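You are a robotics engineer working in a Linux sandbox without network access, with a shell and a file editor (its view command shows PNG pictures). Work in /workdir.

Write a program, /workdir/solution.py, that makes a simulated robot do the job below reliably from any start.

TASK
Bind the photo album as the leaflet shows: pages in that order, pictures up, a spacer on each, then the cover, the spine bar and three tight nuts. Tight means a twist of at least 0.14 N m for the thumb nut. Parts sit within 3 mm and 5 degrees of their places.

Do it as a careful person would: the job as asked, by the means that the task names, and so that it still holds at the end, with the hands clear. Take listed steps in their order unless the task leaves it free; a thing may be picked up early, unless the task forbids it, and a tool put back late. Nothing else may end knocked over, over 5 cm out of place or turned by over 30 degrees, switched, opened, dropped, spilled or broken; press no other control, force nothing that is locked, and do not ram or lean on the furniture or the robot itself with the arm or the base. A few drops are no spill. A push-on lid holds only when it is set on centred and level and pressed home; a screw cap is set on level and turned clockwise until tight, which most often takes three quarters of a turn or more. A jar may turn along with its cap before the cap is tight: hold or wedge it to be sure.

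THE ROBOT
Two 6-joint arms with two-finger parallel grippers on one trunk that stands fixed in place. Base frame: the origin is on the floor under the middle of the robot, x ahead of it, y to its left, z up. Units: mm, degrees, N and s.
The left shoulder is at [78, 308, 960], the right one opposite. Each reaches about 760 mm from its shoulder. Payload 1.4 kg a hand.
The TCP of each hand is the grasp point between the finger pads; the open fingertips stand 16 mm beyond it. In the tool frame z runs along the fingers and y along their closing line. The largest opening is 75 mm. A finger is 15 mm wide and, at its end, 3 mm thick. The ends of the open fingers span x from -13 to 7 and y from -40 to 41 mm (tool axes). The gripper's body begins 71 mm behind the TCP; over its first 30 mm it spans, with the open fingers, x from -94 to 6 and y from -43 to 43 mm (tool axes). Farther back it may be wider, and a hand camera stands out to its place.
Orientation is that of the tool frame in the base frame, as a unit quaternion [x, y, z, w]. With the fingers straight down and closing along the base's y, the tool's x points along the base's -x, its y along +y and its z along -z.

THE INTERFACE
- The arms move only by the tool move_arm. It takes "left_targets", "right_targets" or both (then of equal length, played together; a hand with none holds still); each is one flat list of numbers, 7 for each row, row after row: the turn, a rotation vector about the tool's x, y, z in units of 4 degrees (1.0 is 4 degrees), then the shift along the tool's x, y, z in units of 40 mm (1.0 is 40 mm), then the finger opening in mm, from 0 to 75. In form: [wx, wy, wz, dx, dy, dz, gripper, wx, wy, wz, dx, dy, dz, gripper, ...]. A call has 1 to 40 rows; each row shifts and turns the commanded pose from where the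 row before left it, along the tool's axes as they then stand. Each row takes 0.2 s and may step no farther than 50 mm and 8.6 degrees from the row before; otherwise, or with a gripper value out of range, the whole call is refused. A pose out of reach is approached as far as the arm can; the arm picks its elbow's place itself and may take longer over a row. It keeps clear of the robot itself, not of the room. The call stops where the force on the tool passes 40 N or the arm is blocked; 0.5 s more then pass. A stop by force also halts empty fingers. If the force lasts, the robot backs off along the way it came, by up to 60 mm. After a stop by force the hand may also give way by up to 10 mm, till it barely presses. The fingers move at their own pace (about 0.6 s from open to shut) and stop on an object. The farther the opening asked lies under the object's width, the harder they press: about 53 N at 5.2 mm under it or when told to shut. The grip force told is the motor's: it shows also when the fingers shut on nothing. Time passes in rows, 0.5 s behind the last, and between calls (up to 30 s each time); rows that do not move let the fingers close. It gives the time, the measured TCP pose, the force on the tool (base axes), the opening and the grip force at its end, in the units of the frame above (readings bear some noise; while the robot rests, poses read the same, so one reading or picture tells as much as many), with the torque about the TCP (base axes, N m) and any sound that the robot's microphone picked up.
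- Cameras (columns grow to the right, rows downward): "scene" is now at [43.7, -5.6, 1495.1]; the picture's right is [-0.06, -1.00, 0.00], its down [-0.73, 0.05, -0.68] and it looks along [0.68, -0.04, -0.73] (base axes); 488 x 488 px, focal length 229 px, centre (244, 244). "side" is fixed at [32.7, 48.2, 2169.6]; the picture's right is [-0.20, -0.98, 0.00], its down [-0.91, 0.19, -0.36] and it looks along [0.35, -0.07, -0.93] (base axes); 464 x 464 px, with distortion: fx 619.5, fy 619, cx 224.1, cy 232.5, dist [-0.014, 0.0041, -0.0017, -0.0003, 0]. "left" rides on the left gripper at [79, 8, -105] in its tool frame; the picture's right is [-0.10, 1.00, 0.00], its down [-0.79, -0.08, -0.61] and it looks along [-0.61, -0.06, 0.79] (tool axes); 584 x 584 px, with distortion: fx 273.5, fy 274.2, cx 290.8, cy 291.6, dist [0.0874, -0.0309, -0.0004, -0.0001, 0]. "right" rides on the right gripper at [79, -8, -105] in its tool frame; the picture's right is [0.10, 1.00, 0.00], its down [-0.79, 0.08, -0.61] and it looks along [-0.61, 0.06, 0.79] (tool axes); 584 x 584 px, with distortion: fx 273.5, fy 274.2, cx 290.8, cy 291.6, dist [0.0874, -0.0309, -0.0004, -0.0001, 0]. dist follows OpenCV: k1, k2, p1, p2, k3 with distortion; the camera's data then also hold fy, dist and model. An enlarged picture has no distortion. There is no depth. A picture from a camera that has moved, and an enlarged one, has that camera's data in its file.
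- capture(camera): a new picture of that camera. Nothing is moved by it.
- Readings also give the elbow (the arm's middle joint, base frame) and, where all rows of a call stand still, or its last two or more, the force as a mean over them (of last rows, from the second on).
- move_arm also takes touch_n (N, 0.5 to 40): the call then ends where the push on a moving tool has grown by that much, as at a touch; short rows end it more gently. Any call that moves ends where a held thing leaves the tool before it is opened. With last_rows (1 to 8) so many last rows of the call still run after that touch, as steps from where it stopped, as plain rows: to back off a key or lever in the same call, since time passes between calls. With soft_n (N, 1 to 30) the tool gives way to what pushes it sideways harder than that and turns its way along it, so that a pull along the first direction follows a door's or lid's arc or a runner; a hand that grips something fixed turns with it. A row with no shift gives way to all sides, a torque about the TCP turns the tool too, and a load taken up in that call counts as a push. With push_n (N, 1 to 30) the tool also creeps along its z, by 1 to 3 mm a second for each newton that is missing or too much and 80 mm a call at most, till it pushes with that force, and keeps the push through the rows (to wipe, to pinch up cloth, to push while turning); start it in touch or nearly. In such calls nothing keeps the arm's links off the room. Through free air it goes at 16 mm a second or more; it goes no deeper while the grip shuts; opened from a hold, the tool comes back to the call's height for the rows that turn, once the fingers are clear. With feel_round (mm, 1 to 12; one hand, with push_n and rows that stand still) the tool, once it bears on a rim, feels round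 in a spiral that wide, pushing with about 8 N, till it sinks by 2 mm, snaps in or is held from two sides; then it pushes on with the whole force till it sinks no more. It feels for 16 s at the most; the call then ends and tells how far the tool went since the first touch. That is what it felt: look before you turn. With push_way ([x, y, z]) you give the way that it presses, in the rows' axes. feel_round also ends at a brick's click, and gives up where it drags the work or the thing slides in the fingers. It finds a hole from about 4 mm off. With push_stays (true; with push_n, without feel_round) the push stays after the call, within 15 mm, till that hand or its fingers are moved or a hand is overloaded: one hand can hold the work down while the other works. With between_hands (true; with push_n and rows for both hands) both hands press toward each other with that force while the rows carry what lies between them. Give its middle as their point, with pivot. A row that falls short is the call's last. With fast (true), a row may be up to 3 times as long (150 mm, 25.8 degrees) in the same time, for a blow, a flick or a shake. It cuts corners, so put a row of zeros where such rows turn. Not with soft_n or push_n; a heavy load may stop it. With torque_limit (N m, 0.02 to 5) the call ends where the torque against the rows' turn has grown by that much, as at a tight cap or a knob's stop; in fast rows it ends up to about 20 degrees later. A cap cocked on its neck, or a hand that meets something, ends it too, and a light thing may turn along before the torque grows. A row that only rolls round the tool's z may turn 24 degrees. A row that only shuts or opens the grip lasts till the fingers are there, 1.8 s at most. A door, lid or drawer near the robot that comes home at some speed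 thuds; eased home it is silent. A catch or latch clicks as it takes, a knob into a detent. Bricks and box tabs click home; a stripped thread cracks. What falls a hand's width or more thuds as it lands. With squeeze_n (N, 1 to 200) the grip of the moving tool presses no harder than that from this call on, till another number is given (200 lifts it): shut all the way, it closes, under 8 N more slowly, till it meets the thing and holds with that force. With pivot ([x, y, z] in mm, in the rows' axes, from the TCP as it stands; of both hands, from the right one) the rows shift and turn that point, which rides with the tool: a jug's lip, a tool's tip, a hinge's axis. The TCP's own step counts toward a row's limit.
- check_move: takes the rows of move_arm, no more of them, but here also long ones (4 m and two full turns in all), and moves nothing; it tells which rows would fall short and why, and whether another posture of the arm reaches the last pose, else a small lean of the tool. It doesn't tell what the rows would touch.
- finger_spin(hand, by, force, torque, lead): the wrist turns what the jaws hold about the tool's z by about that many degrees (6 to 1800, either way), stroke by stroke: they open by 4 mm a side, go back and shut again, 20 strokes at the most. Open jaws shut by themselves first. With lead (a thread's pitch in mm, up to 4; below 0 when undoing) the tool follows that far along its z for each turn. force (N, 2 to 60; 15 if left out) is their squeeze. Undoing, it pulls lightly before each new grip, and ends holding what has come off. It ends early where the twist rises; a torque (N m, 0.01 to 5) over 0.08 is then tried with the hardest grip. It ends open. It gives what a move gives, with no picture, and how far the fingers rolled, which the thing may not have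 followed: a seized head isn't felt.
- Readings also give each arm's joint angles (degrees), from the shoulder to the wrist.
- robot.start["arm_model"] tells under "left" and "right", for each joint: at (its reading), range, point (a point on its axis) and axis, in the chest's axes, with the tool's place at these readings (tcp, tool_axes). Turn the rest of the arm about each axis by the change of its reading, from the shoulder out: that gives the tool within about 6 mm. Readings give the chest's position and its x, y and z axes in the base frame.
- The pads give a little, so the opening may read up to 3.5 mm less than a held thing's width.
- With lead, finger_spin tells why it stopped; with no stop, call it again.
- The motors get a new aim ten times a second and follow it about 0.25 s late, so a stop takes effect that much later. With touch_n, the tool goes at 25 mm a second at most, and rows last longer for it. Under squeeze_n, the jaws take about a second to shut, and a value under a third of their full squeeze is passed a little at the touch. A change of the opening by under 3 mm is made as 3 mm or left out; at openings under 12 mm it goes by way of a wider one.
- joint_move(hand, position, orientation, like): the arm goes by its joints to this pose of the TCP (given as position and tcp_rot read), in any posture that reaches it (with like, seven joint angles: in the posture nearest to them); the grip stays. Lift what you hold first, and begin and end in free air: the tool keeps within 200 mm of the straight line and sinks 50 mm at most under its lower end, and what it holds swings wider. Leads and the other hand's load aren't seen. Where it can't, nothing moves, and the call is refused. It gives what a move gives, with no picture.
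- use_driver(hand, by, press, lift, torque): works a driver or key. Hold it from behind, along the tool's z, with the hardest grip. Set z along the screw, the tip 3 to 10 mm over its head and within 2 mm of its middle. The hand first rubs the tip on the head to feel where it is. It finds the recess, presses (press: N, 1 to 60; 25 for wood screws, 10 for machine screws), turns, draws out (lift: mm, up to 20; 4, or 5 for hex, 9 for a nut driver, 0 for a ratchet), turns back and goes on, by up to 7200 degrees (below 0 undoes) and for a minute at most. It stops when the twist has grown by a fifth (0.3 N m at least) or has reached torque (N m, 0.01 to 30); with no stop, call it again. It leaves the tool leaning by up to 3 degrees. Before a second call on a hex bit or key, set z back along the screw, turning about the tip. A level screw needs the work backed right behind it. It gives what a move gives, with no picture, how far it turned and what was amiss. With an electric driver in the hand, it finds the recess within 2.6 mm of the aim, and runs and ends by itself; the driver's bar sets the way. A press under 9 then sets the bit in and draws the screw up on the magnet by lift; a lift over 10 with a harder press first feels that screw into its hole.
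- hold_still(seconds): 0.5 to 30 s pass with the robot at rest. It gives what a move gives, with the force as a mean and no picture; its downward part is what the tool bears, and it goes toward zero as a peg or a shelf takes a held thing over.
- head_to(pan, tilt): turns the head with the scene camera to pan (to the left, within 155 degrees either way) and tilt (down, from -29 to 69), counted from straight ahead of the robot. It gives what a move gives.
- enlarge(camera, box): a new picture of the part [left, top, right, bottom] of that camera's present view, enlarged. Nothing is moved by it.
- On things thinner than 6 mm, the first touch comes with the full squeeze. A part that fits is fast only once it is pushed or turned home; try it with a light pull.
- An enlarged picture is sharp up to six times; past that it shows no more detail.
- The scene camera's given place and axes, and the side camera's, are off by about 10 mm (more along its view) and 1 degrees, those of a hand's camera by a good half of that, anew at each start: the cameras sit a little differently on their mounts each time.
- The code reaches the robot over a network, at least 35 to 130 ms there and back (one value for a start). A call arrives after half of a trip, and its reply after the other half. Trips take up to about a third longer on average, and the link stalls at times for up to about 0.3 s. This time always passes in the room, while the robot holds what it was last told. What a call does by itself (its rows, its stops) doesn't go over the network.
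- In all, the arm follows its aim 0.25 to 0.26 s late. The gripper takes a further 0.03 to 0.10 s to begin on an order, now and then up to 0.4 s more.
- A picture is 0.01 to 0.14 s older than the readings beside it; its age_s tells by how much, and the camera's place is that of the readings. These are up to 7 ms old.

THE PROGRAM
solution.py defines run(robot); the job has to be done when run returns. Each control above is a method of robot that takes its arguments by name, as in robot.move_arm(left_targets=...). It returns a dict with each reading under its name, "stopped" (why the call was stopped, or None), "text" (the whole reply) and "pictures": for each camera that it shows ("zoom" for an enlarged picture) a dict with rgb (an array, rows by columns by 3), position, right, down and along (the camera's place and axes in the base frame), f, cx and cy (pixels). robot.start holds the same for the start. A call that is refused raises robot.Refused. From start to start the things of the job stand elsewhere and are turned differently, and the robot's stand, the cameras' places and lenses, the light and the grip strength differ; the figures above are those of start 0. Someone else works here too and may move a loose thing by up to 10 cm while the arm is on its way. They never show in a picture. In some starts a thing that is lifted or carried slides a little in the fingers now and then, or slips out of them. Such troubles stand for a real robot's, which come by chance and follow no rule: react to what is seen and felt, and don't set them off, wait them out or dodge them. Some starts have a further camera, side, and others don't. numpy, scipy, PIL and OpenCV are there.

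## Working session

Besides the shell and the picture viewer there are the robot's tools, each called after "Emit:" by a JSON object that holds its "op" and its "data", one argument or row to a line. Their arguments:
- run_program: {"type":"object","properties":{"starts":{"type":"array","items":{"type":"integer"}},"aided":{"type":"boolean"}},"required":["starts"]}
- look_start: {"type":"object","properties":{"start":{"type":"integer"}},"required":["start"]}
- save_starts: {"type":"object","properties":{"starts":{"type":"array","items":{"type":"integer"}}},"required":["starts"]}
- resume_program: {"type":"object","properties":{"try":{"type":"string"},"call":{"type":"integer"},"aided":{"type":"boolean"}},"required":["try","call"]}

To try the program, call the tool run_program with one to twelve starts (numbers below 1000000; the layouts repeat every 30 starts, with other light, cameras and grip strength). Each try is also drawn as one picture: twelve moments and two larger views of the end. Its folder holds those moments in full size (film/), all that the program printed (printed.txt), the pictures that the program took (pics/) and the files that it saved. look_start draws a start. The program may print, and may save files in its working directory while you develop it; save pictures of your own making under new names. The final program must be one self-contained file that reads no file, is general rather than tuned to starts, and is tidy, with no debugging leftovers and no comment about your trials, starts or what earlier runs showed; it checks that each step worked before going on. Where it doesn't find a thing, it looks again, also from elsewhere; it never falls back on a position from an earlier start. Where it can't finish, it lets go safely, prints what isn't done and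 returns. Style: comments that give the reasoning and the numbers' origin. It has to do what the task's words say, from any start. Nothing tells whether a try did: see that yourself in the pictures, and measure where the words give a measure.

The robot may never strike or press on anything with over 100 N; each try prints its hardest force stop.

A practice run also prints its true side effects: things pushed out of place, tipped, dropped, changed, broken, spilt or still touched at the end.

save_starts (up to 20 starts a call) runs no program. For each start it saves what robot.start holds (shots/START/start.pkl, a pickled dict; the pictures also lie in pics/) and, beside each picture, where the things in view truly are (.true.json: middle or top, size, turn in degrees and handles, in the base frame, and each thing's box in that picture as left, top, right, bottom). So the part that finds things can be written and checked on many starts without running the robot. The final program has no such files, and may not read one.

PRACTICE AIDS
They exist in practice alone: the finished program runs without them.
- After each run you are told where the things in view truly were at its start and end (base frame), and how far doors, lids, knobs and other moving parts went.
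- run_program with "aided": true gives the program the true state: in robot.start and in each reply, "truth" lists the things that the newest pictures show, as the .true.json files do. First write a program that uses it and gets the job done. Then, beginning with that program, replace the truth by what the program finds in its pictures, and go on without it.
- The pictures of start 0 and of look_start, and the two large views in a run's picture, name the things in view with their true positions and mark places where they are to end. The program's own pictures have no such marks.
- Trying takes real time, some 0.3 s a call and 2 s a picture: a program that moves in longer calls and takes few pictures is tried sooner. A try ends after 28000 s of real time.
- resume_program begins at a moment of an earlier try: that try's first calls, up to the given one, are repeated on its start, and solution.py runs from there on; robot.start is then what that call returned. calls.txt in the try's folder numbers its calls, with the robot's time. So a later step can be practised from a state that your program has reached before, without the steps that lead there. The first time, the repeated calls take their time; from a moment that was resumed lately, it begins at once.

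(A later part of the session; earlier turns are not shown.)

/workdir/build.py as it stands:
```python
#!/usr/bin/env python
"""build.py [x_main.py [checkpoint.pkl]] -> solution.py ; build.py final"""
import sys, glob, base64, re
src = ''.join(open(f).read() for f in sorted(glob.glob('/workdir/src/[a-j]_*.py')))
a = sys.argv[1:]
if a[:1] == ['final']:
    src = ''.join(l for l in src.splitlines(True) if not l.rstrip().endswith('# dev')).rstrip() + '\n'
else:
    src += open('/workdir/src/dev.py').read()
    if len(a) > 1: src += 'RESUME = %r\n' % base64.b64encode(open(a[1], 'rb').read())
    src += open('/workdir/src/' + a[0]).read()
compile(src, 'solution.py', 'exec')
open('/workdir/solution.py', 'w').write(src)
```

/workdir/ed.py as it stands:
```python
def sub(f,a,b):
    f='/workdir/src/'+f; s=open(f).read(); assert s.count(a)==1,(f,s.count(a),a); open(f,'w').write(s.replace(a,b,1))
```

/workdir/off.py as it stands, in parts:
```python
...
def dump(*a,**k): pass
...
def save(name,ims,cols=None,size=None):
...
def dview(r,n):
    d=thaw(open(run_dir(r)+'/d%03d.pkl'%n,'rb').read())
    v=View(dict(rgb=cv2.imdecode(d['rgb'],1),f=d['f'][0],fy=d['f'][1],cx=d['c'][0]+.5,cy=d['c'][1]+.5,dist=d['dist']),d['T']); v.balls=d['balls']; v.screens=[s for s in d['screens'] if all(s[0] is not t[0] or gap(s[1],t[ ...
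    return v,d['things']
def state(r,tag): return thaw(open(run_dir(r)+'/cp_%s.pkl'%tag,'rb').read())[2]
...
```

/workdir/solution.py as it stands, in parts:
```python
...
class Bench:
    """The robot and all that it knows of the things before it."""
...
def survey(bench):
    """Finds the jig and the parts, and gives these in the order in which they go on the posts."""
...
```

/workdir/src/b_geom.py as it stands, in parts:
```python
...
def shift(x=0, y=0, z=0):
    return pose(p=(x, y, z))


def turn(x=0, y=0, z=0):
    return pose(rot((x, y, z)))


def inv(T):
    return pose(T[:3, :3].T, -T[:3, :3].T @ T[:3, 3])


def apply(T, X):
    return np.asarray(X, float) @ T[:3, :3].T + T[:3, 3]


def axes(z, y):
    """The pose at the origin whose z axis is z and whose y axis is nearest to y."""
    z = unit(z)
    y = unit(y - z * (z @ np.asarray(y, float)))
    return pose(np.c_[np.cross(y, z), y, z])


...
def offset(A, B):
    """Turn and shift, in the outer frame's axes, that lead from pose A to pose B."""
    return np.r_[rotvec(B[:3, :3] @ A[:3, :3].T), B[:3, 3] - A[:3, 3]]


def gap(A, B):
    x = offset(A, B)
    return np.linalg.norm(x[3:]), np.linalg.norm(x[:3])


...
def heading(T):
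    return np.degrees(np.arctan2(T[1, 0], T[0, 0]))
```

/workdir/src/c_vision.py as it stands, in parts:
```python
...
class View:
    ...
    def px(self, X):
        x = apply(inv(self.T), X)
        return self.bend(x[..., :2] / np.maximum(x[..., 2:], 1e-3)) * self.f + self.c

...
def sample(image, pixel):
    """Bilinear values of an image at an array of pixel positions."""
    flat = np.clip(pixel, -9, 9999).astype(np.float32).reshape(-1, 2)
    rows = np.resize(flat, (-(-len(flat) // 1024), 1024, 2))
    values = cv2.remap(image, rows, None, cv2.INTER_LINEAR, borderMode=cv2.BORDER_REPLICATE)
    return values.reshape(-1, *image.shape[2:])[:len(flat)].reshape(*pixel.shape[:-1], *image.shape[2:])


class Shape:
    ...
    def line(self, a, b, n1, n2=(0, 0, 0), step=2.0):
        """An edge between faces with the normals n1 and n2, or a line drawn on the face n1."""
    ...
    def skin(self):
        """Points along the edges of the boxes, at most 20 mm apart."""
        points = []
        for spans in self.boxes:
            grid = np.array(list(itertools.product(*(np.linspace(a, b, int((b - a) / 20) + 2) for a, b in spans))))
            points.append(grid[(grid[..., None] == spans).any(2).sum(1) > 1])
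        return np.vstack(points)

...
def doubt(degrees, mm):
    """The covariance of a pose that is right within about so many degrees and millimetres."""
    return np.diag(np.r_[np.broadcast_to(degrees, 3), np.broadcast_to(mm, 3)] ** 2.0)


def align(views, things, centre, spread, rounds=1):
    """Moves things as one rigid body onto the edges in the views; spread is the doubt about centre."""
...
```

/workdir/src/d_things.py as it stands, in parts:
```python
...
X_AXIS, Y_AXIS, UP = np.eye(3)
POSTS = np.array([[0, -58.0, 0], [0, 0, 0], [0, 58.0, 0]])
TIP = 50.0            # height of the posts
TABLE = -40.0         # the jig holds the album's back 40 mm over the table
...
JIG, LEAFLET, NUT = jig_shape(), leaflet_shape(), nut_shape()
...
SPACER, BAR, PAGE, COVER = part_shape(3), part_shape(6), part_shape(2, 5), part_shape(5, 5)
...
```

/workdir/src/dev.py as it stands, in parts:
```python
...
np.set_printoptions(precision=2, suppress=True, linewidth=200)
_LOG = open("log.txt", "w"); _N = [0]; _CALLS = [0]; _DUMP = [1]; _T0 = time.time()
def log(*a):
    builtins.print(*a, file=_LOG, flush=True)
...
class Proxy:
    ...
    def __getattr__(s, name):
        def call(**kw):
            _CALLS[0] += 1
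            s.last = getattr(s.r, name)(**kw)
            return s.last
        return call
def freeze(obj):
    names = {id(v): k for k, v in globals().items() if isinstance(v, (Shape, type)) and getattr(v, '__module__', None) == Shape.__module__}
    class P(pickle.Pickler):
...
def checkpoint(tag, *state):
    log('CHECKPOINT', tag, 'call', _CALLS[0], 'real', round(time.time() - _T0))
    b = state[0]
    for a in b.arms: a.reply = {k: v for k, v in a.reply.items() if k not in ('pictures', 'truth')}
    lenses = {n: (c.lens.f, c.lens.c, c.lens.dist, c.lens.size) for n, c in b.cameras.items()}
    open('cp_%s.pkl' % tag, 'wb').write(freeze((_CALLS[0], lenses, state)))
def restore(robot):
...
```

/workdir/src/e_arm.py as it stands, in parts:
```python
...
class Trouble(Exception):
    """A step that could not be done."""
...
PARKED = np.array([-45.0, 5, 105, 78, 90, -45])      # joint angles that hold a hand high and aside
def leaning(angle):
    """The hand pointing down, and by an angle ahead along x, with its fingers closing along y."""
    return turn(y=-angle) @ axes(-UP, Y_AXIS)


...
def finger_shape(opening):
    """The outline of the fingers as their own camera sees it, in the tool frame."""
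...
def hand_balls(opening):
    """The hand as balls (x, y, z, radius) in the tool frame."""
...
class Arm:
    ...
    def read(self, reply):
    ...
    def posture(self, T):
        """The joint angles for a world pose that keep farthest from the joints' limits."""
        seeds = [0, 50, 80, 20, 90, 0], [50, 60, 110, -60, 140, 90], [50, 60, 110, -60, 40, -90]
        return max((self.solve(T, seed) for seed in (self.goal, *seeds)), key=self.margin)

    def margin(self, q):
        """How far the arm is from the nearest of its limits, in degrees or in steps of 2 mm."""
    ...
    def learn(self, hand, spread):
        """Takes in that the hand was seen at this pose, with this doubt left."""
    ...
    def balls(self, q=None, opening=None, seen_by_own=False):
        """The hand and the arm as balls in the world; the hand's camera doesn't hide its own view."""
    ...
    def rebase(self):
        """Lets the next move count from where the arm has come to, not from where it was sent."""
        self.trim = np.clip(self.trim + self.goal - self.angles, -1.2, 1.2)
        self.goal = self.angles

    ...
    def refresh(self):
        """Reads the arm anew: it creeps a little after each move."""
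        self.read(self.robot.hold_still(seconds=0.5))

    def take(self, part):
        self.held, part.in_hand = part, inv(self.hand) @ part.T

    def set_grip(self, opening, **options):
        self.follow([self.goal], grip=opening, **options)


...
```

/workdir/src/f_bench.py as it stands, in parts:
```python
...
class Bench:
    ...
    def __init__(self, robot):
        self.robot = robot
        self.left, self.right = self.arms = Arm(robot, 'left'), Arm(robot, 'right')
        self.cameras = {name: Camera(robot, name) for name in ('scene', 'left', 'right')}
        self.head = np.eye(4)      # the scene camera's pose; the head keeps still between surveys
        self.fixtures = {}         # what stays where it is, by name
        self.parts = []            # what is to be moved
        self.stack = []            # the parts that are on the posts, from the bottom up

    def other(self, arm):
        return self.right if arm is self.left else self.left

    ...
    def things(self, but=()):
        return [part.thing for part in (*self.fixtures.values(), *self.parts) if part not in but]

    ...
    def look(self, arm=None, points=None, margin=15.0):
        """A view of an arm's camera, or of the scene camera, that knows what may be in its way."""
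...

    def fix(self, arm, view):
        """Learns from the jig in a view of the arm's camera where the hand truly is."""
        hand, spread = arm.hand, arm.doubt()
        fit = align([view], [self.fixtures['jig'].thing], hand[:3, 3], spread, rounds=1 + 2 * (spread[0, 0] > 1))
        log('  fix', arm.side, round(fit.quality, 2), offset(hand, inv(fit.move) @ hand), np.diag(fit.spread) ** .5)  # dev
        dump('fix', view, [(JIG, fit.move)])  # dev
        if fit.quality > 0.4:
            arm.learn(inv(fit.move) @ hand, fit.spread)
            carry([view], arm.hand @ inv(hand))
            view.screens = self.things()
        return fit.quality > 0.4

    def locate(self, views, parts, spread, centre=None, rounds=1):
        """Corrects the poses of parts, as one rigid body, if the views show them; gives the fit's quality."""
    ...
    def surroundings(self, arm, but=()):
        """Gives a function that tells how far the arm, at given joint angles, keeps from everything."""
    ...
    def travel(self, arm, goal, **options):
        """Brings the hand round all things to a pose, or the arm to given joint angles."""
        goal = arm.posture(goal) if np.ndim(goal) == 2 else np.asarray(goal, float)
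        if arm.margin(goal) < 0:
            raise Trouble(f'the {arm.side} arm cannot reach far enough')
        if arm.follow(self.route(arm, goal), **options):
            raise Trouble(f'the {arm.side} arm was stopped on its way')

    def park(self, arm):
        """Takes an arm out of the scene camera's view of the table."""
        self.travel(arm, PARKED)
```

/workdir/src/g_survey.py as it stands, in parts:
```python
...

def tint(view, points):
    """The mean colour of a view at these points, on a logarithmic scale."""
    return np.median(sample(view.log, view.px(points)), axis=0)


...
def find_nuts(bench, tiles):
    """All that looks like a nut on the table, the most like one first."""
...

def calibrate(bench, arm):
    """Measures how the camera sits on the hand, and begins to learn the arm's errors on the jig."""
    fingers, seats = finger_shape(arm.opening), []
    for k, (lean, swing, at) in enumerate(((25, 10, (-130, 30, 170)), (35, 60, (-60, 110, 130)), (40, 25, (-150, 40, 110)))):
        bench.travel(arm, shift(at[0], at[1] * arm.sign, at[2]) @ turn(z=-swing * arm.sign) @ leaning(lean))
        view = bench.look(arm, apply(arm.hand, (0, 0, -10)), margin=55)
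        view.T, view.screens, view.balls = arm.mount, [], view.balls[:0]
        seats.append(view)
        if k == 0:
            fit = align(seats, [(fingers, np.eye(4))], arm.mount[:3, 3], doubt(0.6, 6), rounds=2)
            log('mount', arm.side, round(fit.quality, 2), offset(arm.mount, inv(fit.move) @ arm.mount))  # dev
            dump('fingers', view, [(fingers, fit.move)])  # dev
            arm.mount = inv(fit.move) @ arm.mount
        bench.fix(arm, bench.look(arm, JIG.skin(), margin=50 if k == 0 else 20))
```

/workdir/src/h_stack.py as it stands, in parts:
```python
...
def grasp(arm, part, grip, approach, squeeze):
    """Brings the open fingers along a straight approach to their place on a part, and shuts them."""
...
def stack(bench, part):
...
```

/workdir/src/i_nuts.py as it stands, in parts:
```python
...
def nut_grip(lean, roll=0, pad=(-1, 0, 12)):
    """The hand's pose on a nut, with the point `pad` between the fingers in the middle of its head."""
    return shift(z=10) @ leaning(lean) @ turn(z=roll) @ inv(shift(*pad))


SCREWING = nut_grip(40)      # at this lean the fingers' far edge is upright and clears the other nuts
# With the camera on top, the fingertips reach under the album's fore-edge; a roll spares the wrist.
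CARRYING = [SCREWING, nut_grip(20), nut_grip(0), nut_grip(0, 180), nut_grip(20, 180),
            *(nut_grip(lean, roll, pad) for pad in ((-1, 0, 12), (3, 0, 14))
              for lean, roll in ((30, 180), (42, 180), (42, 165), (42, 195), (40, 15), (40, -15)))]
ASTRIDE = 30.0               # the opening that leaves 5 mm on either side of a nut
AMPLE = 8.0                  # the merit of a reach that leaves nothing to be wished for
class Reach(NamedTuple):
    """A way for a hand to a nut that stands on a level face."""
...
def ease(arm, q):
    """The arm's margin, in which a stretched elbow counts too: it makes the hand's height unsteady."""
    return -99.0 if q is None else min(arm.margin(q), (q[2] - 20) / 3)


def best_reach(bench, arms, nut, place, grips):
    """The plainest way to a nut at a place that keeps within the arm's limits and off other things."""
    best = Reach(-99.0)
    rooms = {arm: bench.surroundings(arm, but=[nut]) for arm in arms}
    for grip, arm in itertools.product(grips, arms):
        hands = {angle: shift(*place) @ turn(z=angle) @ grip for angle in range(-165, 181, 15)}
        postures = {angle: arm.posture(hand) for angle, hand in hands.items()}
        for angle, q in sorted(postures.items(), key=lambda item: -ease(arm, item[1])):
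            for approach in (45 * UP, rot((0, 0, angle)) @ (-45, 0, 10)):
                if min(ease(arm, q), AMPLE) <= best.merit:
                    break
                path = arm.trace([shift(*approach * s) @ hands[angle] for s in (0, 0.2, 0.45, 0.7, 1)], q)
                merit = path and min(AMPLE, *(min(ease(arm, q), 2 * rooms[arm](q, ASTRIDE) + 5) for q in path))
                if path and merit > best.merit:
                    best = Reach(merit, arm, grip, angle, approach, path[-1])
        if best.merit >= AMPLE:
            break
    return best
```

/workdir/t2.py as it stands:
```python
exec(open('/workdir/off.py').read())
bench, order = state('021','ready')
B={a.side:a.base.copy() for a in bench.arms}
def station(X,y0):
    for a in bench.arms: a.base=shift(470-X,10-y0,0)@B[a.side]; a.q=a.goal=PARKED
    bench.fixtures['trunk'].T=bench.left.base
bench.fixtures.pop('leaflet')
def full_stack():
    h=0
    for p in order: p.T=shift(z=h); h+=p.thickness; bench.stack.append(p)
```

View /workdir/v/m.png

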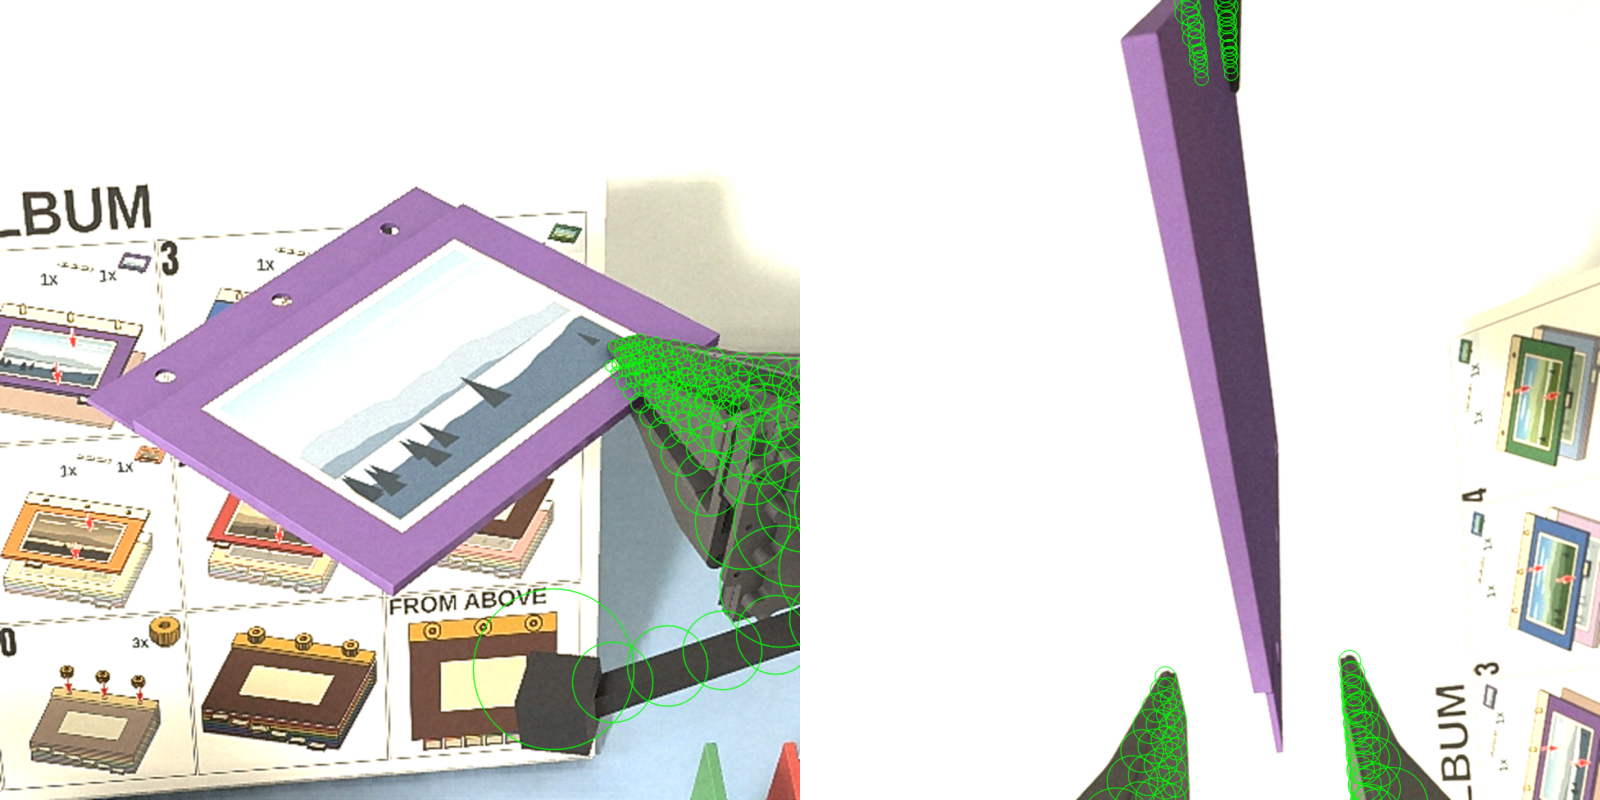

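```bash
cd /workdir; cat > src/x6.py <<'EOF'
def run(robot):
    robot = Proxy(robot)
    try:
        bench, order = restore(robot)
        arm = bench.left
        eye = bench.head[:3, 3]
        at = apply(arm.base, (480, 0, 1050))
        best = max((axes(np.cross(eye - at, d), s * (eye - at)) for d in ((1, 0, 0), (1, 1, 0), (1, -1, 0), (-1, 1, 0), (-1, 0, 0), (-1, -1, 0), (0, 1, 0), (0, -1, 0)) for s in (1, -1)), key=lambda R: arm.margin(arm.posture(shift(*at) @ R)))
        arm.grip = 30
        bench.travel(arm, shift(*at) @ best)
        arm.refresh()
        dump('hand', bench.look(points=apply(arm.hand, [(0, 0, 16), (-100, 0, -170), (100, 0, -130)]), margin=10))
        dump('hand', bench.look(points=apply(arm.hand, [(0, 0, 16), (-95, 0, -90)]), margin=10))
        log(arm.hand)
        checkpoint('hand', bench, order)
    except Exception:
        log(traceback.format_exc())
EOF
python build.py x6.py runs/021_start6/cp_ready.pkl; grep -m1 -o 'try[^,]*' runs/022_start6/printed.txt; head -3 runs/028_start6/calls.txt | cut -c1-200
```

```text
1 1.4 s move_arm
2 2.6 s move_arm
3 3.7 s head_to
```

Emit:
{"op": "resume_program", "data": {
  "try": "021_start6",
  "call": 44,
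  "aided": true
}}

```text
start 6: the program ran to its end; ended at 68 s after 4 calls; force stops 0; side effects: none; picture: runs/032_start6/film.png
truly, at the start (base frame, mm): purple album page middle [470.0, -245.0, 824.0], turned 90.0 degrees; spacer strip middle [480.0, 173.0, 756.0], turned -90.0 degrees; blue album page middle [470.0, -347.0, 824.0], turned 90.0 degrees; spacer strip middle [480.0, 217.0, 756.0], turned -90.0 degrees; green album page middle [470.0, -177.0, 824.0], turned 90.0 degrees; spacer strip middle [480.0, 261.0, 756.0], turned -90.0 degrees; yellow album page middle [470.0, -313.0, 824.0], turned 90.0 degrees; spacer strip middle [480.0, 305.0, 756.0], turned -90.0 degrees; orange album page middle [470.0, -381.0, 824.0], turned 90.0 degrees; spacer strip middle [480.0, 349.0, 756.0], turned -90.0 degrees; red album page middle [470.0, -211.0, 824.0], turned 90.0 degrees; spacer strip middle [480.0, 393.0, 756.0], turned -90.0 degrees; album front cover middle [470.0, -280.0, 818.0], turned 90.0 degrees; spine bar middle [480.0, 437.0, 758.0], turned -90.0 degrees; thumb nut middle [328.0, 101.0, 747.0], turned 76.0 degrees; thumb nut middle [384.0, 3.0, 747.0], turned 29.0 degrees
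truly, at the end (base frame, mm): purple album page middle [470.0, -245.0, 824.0], turned 90.0 degrees; spacer strip middle [480.0, 173.0, 756.0], turned -90.0 degrees; blue album page middle [470.0, -347.0, 824.0], turned 90.0 degrees; spacer strip middle [480.0, 217.0, 756.0], turned -90.0 degrees; green album page middle [470.0, -177.0, 824.0], turned 90.0 degrees; spacer strip middle [480.0, 261.0, 756.0], turned -90.0 degrees; yellow album page middle [470.0, -313.0, 824.0], turned 90.0 degrees; spacer strip middle [480.0, 305.0, 756.0], turned -90.0 degrees; orange album page middle [470.0, -381.0, 824.0], turned 90.0 degrees; spacer strip middle [480.0, 349.0, 756.0], turned -90.0 degrees; red album page middle [470.0, -211.0, 824.0], turned 90.0 degrees; spacer strip middle [480.0, 393.0, 756.0], turned -90.0 degrees; album front cover middle [470.0, -280.0, 818.0], turned 90.0 degrees; spine bar middle [480.0, 437.0, 758.0], turned -90.0 degrees; thumb nut middle [328.0, 101.0, 747.0], turned 76.0 degrees; thumb nut middle [384.0, 3.0, 747.0], turned 29.0 degrees
```

```bash
cd /workdir; cat > t.py <<'EOF'
exec(open('/workdir/off.py').read())
bench,_=state('032','hand'); H=bench.left.hand
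v,th=dview('032',1)
# resample the picture on the plane of the nearer finger's inner face, in tool coordinates
s=np.sign(apply(inv(H),v.eye)[1]); print(s, apply(inv(H),v.eye))
xs=np.arange(-120,120,.25); zs=np.arange(-190,30,.25)
X=np.stack([*np.meshgrid(xs,[s*17.],zs,indexing='ij')],-1)[:,0]
im=np.clip(sample(v.rgb,v.px(apply(H,X))).astype(float)*2.2,0,255).astype(np.uint8).copy()
for b in hand_balls(30):
    cv2.circle(im,(int((b[2]+190)*4),int((b[0]+120)*4)),int(b[3]*4),(0,255,0),1,cv2.LINE_AA)
for z in range(-180,30,20): cv2.putText(im,str(z),(int((z+190)*4)-10,15),0,.45,(255,0,0)); cv2.line(im,(int((z+190)*4),18),(int((z+190)*4),30),(255,0,0))
for x in range(-100,120,20): cv2.putText(im,str(x),(820,int((x+120)*4)+4),0,.45,(255,0,0))
save('m',im)
EOF
rm -f v/m.png; python t.py
```

```text
-1.0 [  -1.42 -620.6    -0.6 ]
```

View /workdir/v/m.png

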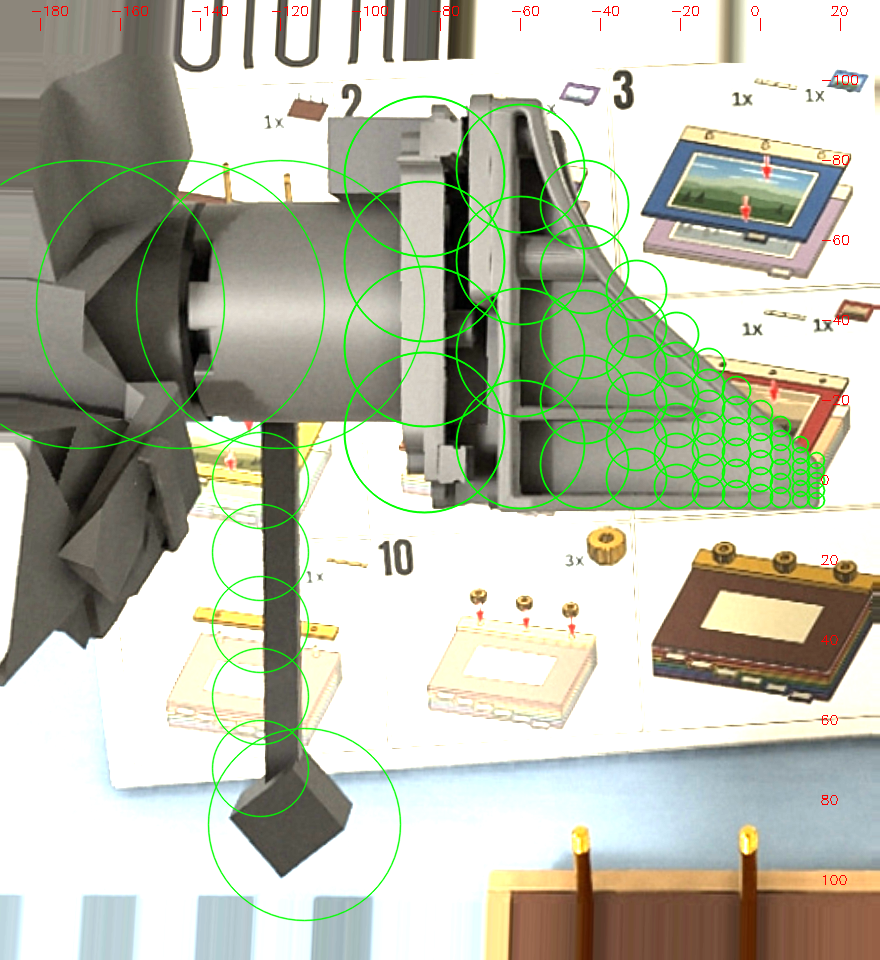

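```bash
cd /workdir; cp -r src src_bak_$(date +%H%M); python - <<'EOF'
from ed import sub
sub('i_nuts.py','''CARRYING = [SCREWING, nut_grip(20), nut_grip(0), nut_grip(0, 180), nut_grip(20, 180),
            *(nut_grip(lean, roll, pad) for pad in ((-1, 0, 12), (3, 0, 14))
              for lean, roll in ((30, 180), (42, 180), (42, 165), (42, 195), (40, 15), (40, -15)))]
''','''CARRYING = [SCREWING, nut_grip(20), nut_grip(0), nut_grip(0, 180), nut_grip(20, 180), nut_grip(30, 180),
            *(nut_grip(lean, roll, (3, 0, 14)) for lean in (30, 37) for roll in (180, 165, 195, 150, 210))]
''')
open('src/i_nuts.py','a').write('''
def pick_nut(bench, nut, reach):
    arm = reach.arm
    bench.park(bench.other(arm))
    arm.grip = ASTRIDE
    bench.travel(arm, reach.posture)
    if by_the_jig(nut):
        bench.fix(arm, bench.look(arm, JIG.skin()))
    # The nut's heading means nothing, so it is counted as the hand's.
    nut.T = shift(*nut.T[:3, 3]) @ turn(z=reach.angle)
    view = bench.look(arm, nut.middle, margin=25)
    if bench.locate([view], [nut], doubt((0.3, 0.3, 0.01), (4, 4, 2)), rounds=3) < 0.4:
        raise Trouble('a nut is not where it was')
    grasp(arm, nut, reach.grip, reach.approach, 20)
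    bench.locate([bench.look(arm, nut.middle, margin=18)], [nut], doubt((1, 1, 0.01), 3), rounds=2)
    arm.take(nut)
    arm.line(shift(z=4) @ arm.hand, shift(*reach.approach) @ arm.hand, step=8)
    log('nut lifted', arm.opening, inv(nut.in_hand)[:3, 3])  # dev


def by_the_jig(nut):
    x, y, _ = nut.T[:3, 3]
    return -175 < x < 60 and abs(y) < 135


def relay(bench, nut, takers):
    """Puts a nut down where each of these arms can take it with the grip for screwing."""
    reach = best_reach(bench, bench.arms, nut, nut.T[:3, 3], CARRYING)
    others = np.array([part.middle for part in bench.parts if part.shape is NUT and part is not nut]).reshape(-1, 3)
    places = [np.array([x, y, TABLE]) for x in range(-290, -189, 25) for y in range(-125, 176, 25)]
    middle = apply(reach.arm.base, (330, 0, 0))[:2]      # both arms reach best straight before the robot
    best, goal = Reach(-99.0), None
    for place in sorted(places, key=lambda place: np.linalg.norm(place[:2] - middle)):
        if best.merit < AMPLE and (np.linalg.norm(others - place, axis=1) > 55).all():
            down = best_reach(bench, [reach.arm], nut, place, [reach.grip], good=best.merit + 4)
            merit = min(down.merit + 4 * (reach.grip is not SCREWING), AMPLE)
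            for arm in takers:
                merit = merit if merit <= best.merit else min(merit, best_reach(bench, [arm], nut, place, [SCREWING]).merit)
            if merit > best.merit:
                best, goal = down._replace(merit=merit), place
    log('relay', nut.T[:3, 3], reach.arm.side, round(reach.merit, 1), reach.angle, [reach.grip is g for g in CARRYING].index(True), reach.approach, '->', goal, round(best.merit, 1), best.angle)  # dev
    if min(reach.merit, best.merit) < -3:
        raise Trouble('a nut is out of reach')
    pick_nut(bench, nut, reach)
    arm, down = reach.arm, shift(*goal) @ turn(z=best.angle) @ inv(nut.in_hand)
    bench.travel(arm, shift(*best.approach) @ down)
    # The aim lies 2 mm deep, which on this soft arm is no more than a touch.
    arm.line(shift(z=5) @ down, shift(z=-2) @ down, step=6)
    arm.set_grip(ASTRIDE)
    arm.held, nut.T = None, shift(*goal)
    arm.line(shift(*best.approach) @ arm.hand, step=8)
    bench.park(arm)
    if bench.locate([bench.look(points=nut.middle, margin=30)], [nut], doubt(0.01, (3, 3, 0.1)), rounds=2) < 0.35:
        raise Trouble('a nut is not where it was put')


def best_sweep(bench, post):
    """The arm that can turn a nut on this post farthest, with its first and last heading."""
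    sweeps = []
    for arm in bench.arms:
        room = bench.surroundings(arm)

        def fits(angle):
            low, high = (arm.posture(shift(*post + z * UP) @ turn(z=angle) @ SCREWING) for z in (bench.height, TIP + 20))
            return min(ease(arm, low), ease(arm, high)) > 5 and room(low, ASTRIDE) > 0

        for good, angles in itertools.groupby(range(130, -131, -5), fits):
            sweeps += [(arm, list(angles))] * good
    log('sweeps', [(a.side, s[0], s[-1]) for a, s in sweeps])  # dev
    if not sweeps:
        raise Trouble('no arm reaches over a post')
    arm, angles = max(sweeps, key=lambda sweep: len(sweep[1]))
    spare = max(angles[0] - angles[-1] - 120, 0) / 2
    return arm, angles[0] - spare, angles[-1] + spare


def put_on(bench, arm, nut, post, angle):
    """Sets the held nut on a post, where it sinks by 4 mm before the threads meet."""
    def lower(height, aside=0.0):
        arm.rebase()
        arm.line(shift(*post + height * UP) @ turn(z=angle) @ shift(x=aside) @ inv(nut.in_hand), step=20)

    def measure_nut():
        bench.fix(arm, bench.look(arm, np.vstack([POSTS + 70 * UP, POSTS]), margin=15))
        bench.locate([bench.look(arm, nut.middle, margin=18)], [nut], doubt((1, 1, 0.01), 1.5), rounds=2)
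        log('  nut at', nut.T[:3, 3] - post)  # dev

    bench.travel(arm, shift(*post + (TIP + 22) * UP) @ turn(z=angle) @ inv(nut.in_hand))
    measure_nut()
    # The fingers centre the nut crosswise; what is in doubt is its place along the camera's view.
    for aside in (0, 0, 1, -1, 2, -2, 0, 3, -3):
        lower(TIP + 12, aside)
        lower(TIP + 7, aside)
        measure_nut()
        lower(TIP + 2.5, aside)
        lower(TIP - 5, aside)
        log('peck', aside, nut.T[:3, 3] - post, arm.force)  # dev
        if nut.T[2, 3] < TIP - 2:
            lower(TIP - 8)
            measure_nut()
            if nut.T[2, 3] < TIP - 2:
                return
    raise Trouble('a nut does not go on its post')


def screw_down(bench, arm, nut, post, first, last):
    """Turns the held nut clockwise, stroke by stroke, until it is tight on the spine bar, and lets it go."""
    def sweep(start, end, height, **options):
        angles = np.linspace(start, end, int(abs(end - start) / 7.8) + 2)[1:]
        return arm.line(*(shift(*post + height * UP) @ turn(z=a) @ SCREWING for a in angles), step=40, spin=7.9, **options)

    seat, height, stops, squeeze = bench.height, nut.T[2, 3], 0, 20
    for stroke in range(int(3600 / (first - last))):      # five turns are needed, with a pitch of 1 mm
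        # The hand bears down a little, so that the thread takes and the album isn't lifted.
        stopped = sweep(first, last, height - 2, torque_limit=0.2)
        log('stroke', stroke, stopped, round(heading(nut.T)), nut.T[:3, 3] - post, arm.force, arm.torque, arm.opening, arm.reply[arm.side + '_grip_force'])  # dev
        angle, arm.held = heading(nut.T), None
        arm.set_grip(28)
        sweep(angle, first, height)
        nut.T = shift(*post + (height - (first - angle) / 360) * UP) @ turn(z=first)
        if stopped or stroke % 3 == 0 or height < seat + 0.8:
            bench.fix(arm, bench.look(arm, np.vstack([POSTS + 70 * UP, POSTS]), margin=15))
            if bench.locate([bench.look(arm, nut.middle, margin=18)], [nut], doubt((0.5, 0.5, 0.01), (0.5, 0.5, 1.5)), rounds=2) < 0.4:
                raise Trouble('a nut has left its post')
            log('  nut at', nut.T[:3, 3] - post)  # dev
        height = nut.T[2, 3]
        stops = stops + 1 if stopped and height < seat + 1 else 0
        if stops == 2:
            return
        if height < seat + 1.2:
            squeeze = min(max(squeeze + 3, 40), 60)      # the pads slip at about 0.007 N m for each newton
        arm.rebase()
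        arm.line(shift(*post + height * UP) @ turn(z=first) @ SCREWING)
        arm.set_grip(0, squeeze_n=squeeze)
        arm.take(nut)
    raise Trouble('a nut does not get tight')


def fasten(bench, post):
    arm, first, last = best_sweep(bench, post)
    loose = [part for part in bench.parts if part.shape is NUT and part not in bench.bound]
    reach, nut = max(((best_reach(bench, [arm], nut, nut.T[:3, 3], [SCREWING]), nut) for nut in loose),
                     key=lambda item: item[0].merit)
    log('fasten', post, arm.side, first, last, nut.T[:3, 3], round(reach.merit, 1), reach.angle)  # dev
    if reach.merit < 5:
        relay(bench, nut, [arm])
        reach = best_reach(bench, [arm], nut, nut.T[:3, 3], [SCREWING])
    pick_nut(bench, nut, reach)
    put_on(bench, arm, nut, post, first)
    screw_down(bench, arm, nut, post, first, last)
    nut.T = shift(*post + bench.height * UP)
    bench.bound.append(nut)
    arm.line(shift(z=40) @ arm.hand, step=8)
    bench.park(arm)

''')
sub('i_nuts.py','def best_reach(bench, arms, nut, place, grips):','def best_reach(bench, arms, nut, place, grips):')
sub('i_nuts.py',', [reach.grip], good=best.merit + 4)',', [reach.grip])')
sub('f_bench.py','''        self.stack = []            # the parts that are on the posts, from the bottom up
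''','''        self.stack = []            # the parts that are on the posts, from the bottom up
        self.bound = []            # the nuts that are tight
''')
sub('f_bench.py','''        fit = align([view], [self.fixtures['jig'].thing], hand[:3, 3], spread, rounds=1 + 2 * (spread[0, 0] > 1))
''','''        marks = [self.fixtures['jig'], *(part for part in self.stack if part.shape in (COVER, BAR)), *self.bound]
        view.screens = self.things(but=marks)
        fit = align([view], [mark.thing for mark in marks], hand[:3, 3], spread, rounds=1 + 2 * (spread[0, 0] > 1))
''')
sub('f_bench.py',"dump('fix', view, [(JIG, fit.move)])","dump('fix', view, [(m.shape, fit.move @ m.T) for m in marks])")
sub('f_bench.py','''    def fix(self, arm, view):
        """Learns from the jig in a view of the arm's camera where the hand truly is."""''','''    def fix(self, arm, view, trust=1.0):
        """Learns from the jig, and what tops it, in a view of the arm's camera where the hand truly is."""''')
sub('f_bench.py','arm.learn(inv(fit.move) @ hand, fit.spread)','arm.learn(inv(fit.move) @ hand, fit.spread / trust ** 2)')
sub('f_bench.py','''        self.travel(arm, PARKED)
''','''        if abs(arm.goal - PARKED).max() > 1:
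            self.travel(arm, PARKED)
''')
s=open('src/g_survey.py').read()
s=s[:s.index('def calibrate')]+'''def calibrate(bench, arm):
    """Measures how the camera sits on the hand, and begins to learn the arm's errors on the jig."""
    fixes = 0
    for k, (lean, swing, (x, y, z)) in enumerate(((25, 10, (-120, 30, 210)), (35, 60, (-60, 110, 130)), (40, 25, (-150, 40, 110)),
                                                 (30, 35, (-110, 70, 200)), (35, 10, (-140, 10, 160)))):
        bench.travel(arm, shift(x, y * arm.sign, z) @ turn(z=-swing * arm.sign) @ leaning(lean))
        if k == 0:
            view = bench.look(arm, apply(arm.hand, (0, 0, -10)), margin=55)
            view.T, view.screens, view.balls = arm.mount, [], view.balls[:0]
            fit = align([view], [(finger_shape(arm.opening), np.eye(4))], arm.mount[:3, 3], doubt(0.6, 6), rounds=2)
            log('mount', arm.side, round(fit.quality, 2), offset(arm.mount, inv(fit.move) @ arm.mount))  # dev
            dump('fingers', view, [(finger_shape(arm.opening), fit.move)])  # dev
            if fit.quality < 0.5:
                raise Trouble(f'the {arm.side} camera does not show its fingers')
            arm.mount = inv(fit.move) @ arm.mount
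        # At first the hand may be 40 mm off, which is too many pixels in an enlarged picture.
        if fixes or bench.fix(arm, bench.look(arm), trust=0.15):
            fixes += bench.fix(arm, bench.look(arm, JIG.skin(), margin=20))
        if fixes == 3:
            return bench.park(arm)
    raise Trouble(f'the {arm.side} camera does not make out the jig')


def spot_nuts(bench, views, arm=None):
    """Adds to the parts what looks like a nut in these views and still does so when it is enlarged."""
    for nut in find_nuts(bench, views)[:6]:
        known = [part for part in bench.parts if part.shape is NUT]
        if len(known) < 3 and all(gap(nut.T, other.T)[0] > 18 for other in known):
            view = bench.look(arm, nut.middle, margin=30)
            if bench.locate([view], [nut], doubt(0.01, (3, 3, 0.1)), rounds=2) > 0.35:
                bench.parts.append(nut)
    return sum(part.shape is NUT for part in bench.parts)


def seek_nuts(bench):
    """Finds the nuts that are missing; the hands look where the head cannot, as under the album."""
    found = spot_nuts(bench, table_views(bench))
    for arm, lean, swing, at in ((bench.left, 35, -20, (-165, 20, 25)), (bench.right, 35, 20, (-165, -20, 25)),
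                                 (bench.left, 45, -60, (20, 110, 110))):
        hand = shift(*at) @ turn(z=swing) @ leaning(lean)
        if found < 3 and arm.margin(arm.posture(hand)) > 0:
            bench.travel(arm, hand)
            view = bench.look(arm)
            bench.fix(arm, view)
            found = spot_nuts(bench, [view], arm)
            bench.park(arm)
    log('NUTS', [part.T[:3, 3] for part in bench.parts if part.shape is NUT])  # dev
    if found < 3:
        raise Trouble(f'only {found} of the three nuts can be found')

'''
s=s.replace('''def tint(view, points):''','''def table_views(bench):
    return [bench.look(points=apply(bench.left.base, (410, y, 750)), margin=270) for y in (-360, 40, 440)]


def tint(view, points):''')
open('src/g_survey.py','w').write(s)
EOF
cat > t.py <<'EOF'
exec(open('/workdir/t2.py').read())
bench.bound=[]
for X,y0 in ((420,-90),(420,-40),(420,60),(470,-40),(470,110),(520,-40),(520,110)):
    station(X,y0)
    out=[]
    for arm in bench.arms:
        for k, (lean, swing, (x, y, z)) in enumerate(((25, 10, (-120, 30, 210)), (35, 60, (-60, 110, 130)), (40, 25, (-150, 40, 110)),(30, 35, (-110, 70, 200)), (35, 10, (-140, 10, 160)))):
            q=arm.posture(shift(x, y * arm.sign, z) @ turn(z=-swing * arm.sign) @ leaning(lean)); out.append((round(arm.margin(q)), q is not None and round(bench.surroundings(arm)(q))))
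    for arm, lean, swing, at in ((bench.left, 35, -20, (-165, 20, 25)), (bench.right, 35, 20, (-165, -20, 25)),(bench.left, 45, -60, (20, 110, 110))):
        q=arm.posture(shift(*at) @ turn(z=swing) @ leaning(lean)); out.append((round(arm.margin(q)), q is not None and round(bench.surroundings(arm)(q))))
    print(X,y0,out)
full_stack()
for X,y0 in ((420,-90),(420,-40),(420,60),(470,-40),(470,110),(520,-40),(520,110)):
    station(X,y0); print(X,y0)
    for post in POSTS: best_sweep(bench,post)
EOF
python t.py
```

```text
420 -90 [(19, 61), (63, 61), (29, 61), (43, 61), (44, 61), (38, 58), (58, 43), (29, 58), (48, 58), (55, 58), (2, 18), (2, 18), (67, 51)]
420 -40 [(27, 61), (63, 61), (29, 61), (46, 61), (50, 61), (36, 58), (62, 43), (29, 58), (49, 58), (57, 58), (3, 18), (2, 18), (63, 51)]
420 60 [(35, 61), (59, 61), (29, 61), (48, 61), (56, 61), (27, 58), (65, 43), (30, 58), (47, 58), (49, 58), (3, 18), (1, 18), (55, 51)]
470 -40 [(24, 61), (58, 61), (48, 61), (43, 61), (50, 61), (34, 58), (58, 43), (48, 58), (48, 58), (59, 58), (28, 18), (27, 18), (59, 51)]
470 110 [(37, 61), (52, 61), (41, 61), (46, 61), (61, 61), (-99, False), (59, 43), (48, 58), (39, 58), (41, 58), (29, 18), (26, 18), (52, 51)]
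520 -40 [(8, 61), (51, 61), (70, 61), (38, 61), (47, 61), (30, 58), (52, 43), (58, 58), (44, 58), (58, 58), (53, 18), (53, 18), (37, 51)]
520 110 [(34, 61), (47, 61), (52, 61), (43, 61), (61, 61), (-99, False), (42, 43), (67, 58), (25, 58), (27, 58), (48, 18), (51, 18), (44, 51)]
420 -90Traceback (most recent call last):
  File "/workdir/t.py", line 15, in <module>
    for post in POSTS: best_sweep(bench,post)
                       ~~~~~~~~~~^^^^^^^^^^^^
  File "i_nuts.py", line 118, in best_sweep
TypeError: can't multiply sequence by non-int of type 'numpy.bool'
```

```bash
cd /workdir; python - <<'EOF'
from ed import sub
sub('i_nuts.py',"sweeps += [(arm, list(angles))] * good","sweeps += [(arm, list(angles))] if good else []")
sub('g_survey.py',"(25, 10, (-120, 30, 210))","(28, 20, (-125, 45, 195))")
EOF
sed -i 's/(25, 10, (-120, 30, 210))/(28, 20, (-125, 45, 195))/' t.py; python t.py | cut -c1-200
```

```text
420 -90 [(35, 61), (63, 61), (29, 61), (43, 61), (44, 61), (47, 58), (58, 43), (29, 58), (48, 58), (55, 58), (2, 18), (2, 18), (67, 51)]
420 -40 [(40, 61), (63, 61), (29, 61), (46, 61), (50, 61), (46, 58), (62, 43), (29, 58), (49, 58), (57, 58), (3, 18), (2, 18), (63, 51)]
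420 60 [(45, 61), (59, 61), (29, 61), (48, 61), (56, 61), (40, 58), (65, 43), (30, 58), (47, 58), (49, 58), (3, 18), (1, 18), (55, 51)]
470 -40 [(38, 61), (58, 61), (48, 61), (43, 61), (50, 61), (45, 58), (58, 43), (48, 58), (48, 58), (59, 58), (28, 18), (27, 18), (59, 51)]
470 110 [(46, 61), (52, 61), (41, 61), (46, 61), (61, 61), (30, 58), (59, 43), (48, 58), (39, 58), (41, 58), (29, 18), (26, 18), (52, 51)]
520 -40 [(33, 61), (51, 61), (70, 61), (38, 61), (47, 61), (42, 58), (52, 43), (58, 58), (44, 58), (58, 58), (53, 18), (53, 18), (37, 51)]
520 110 [(44, 61), (47, 61), (52, 61), (43, 61), (61, 61), (5, 58), (42, 43), (67, 58), (25, 58), (27, 58), (48, 18), (51, 18), (44, 51)]
420 -90
sweeps [('left', -15, -80), ('right', 115, -75)]
sweeps [('left', 10, -95), ('right', 120, -65)]
sweeps [('left', 30, -105), ('right', 120, -50)]
420 -40
sweeps [('left', 5, -95), ('right', 120, -65)]
sweeps [('left', 30, -105), ('right', 120, -55)]
sweeps [('left', 45, -115), ('right', 110, -35)]
420 60
sweeps [('left', 40, -110), ('right', 115, -40)]
sweeps [('left', 55, -115), ('right', 105, -25)]
sweeps [('left', 70, -115), ('right', 90, 0)]
470 -40
sweeps [('left', -10, -70), ('right', 105, -55)]
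sweeps [('left', 15, -85), ('right', 100, -40)]
sweeps [('left', 35, -95), ('right', 95, -25)]
470 110
sweeps [('left', 40, -100), ('right', 85, -10)]
sweeps [('left', 60, -100), ('right', 70, 15)]
sweeps [('left', 70, -100)]
520 -40
sweeps [('right', 85, -40)]
sweeps [('left', -10, -60), ('right', 80, -25)]
sweeps [('left', 15, -75), ('right', 70, -5)]
520 110
sweeps [('left', 25, -80), ('right', 60, 10)]
sweeps [('left', 40, -80)]
sweeps [('left', 55, -85)]
```

```bash
cd /workdir; python - <<'EOF'
from ed import sub
sub('i_nuts.py','''        return arm.line(*(shift(*post + height * UP) @ turn(z=a) @ SCREWING for a in angles), step=40, spin=7.9, **options)
''','''        grip = inv(nut.in_hand) if arm.held else SCREWING
        return arm.line(*(shift(*post + height * UP) @ turn(z=a) @ grip for a in angles), step=40, spin=7.9, **options)
''')
sub('dev.py','''            s.last = getattr(s.r, name)(**kw)
''','''            s.last = getattr(s.r, name)(**kw)
            odd = [l for l in s.last.get('text', '').splitlines() if not l.startswith(('clock', 'left_', 'right_', 'chest', 'head ', 'truth', 'Picture'))]
            odd = [l for l in odd if _SEEN.setdefault(l[:12], [0]).append(0) or len(_SEEN[l[:12]]) < 4 or 'ound' in l or 'thud' in l or 'click' in l]
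            if odd: log('TEXT', _CALLS[0], name, [l[:200] for l in odd])
''')
sub('dev.py',"_LOG = open(","_SEEN = {}; _LOG = open(")
EOF
cat > src/x2.py <<'EOF'
def steps(bench, order):
    for k, part in list(enumerate(order))[len(bench.stack):]:
        log('=== PART', k, part.name, 'clock', bench.left.reply['clock'], 'call', _CALLS[0])
        stack(bench, part)
        checkpoint('p%d' % (k + 1), bench, order)
    for post in POSTS[len(bench.bound):]:
        log('=== NUT', post, 'clock', bench.left.reply['clock'], 'call', _CALLS[0])
        fasten(bench, post)
        checkpoint('n%d' % len(bench.bound), bench, order)
    dump('end', bench.look(points=JIG.skin(), margin=30), [p.thing for p in bench.bound])
    log('DONE')
def run(robot):
    robot = Proxy(robot)
    try:
        bench = Bench(robot)
        order = survey(bench)
        for arm in bench.arms:
            calibrate(bench, arm)
            log(arm.state)
        checkpoint('ready', bench, order)
        try:
            seek_nuts(bench)
            for nut in [p for p in bench.parts if p.shape is NUT and by_the_jig(p)]:
                relay(bench, nut, bench.arms)
        except Trouble:
            log(traceback.format_exc())
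            for arm in bench.arms:
                arm.set_grip(30); arm.held = None; bench.park(arm)
        checkpoint('p0', bench, order)
        steps(bench, order)
    except Exception:
        log(traceback.format_exc())
        try: dump('fail', bench.look())
        except Exception: pass
EOF
python build.py x2.py; python - <<'EOF'
import re
s=open('/workdir/solution.py').read(); print(len(s.splitlines()))
EOF
python -m pyflakes solution.py 2>/dev/null | head
```

```text
1636
```

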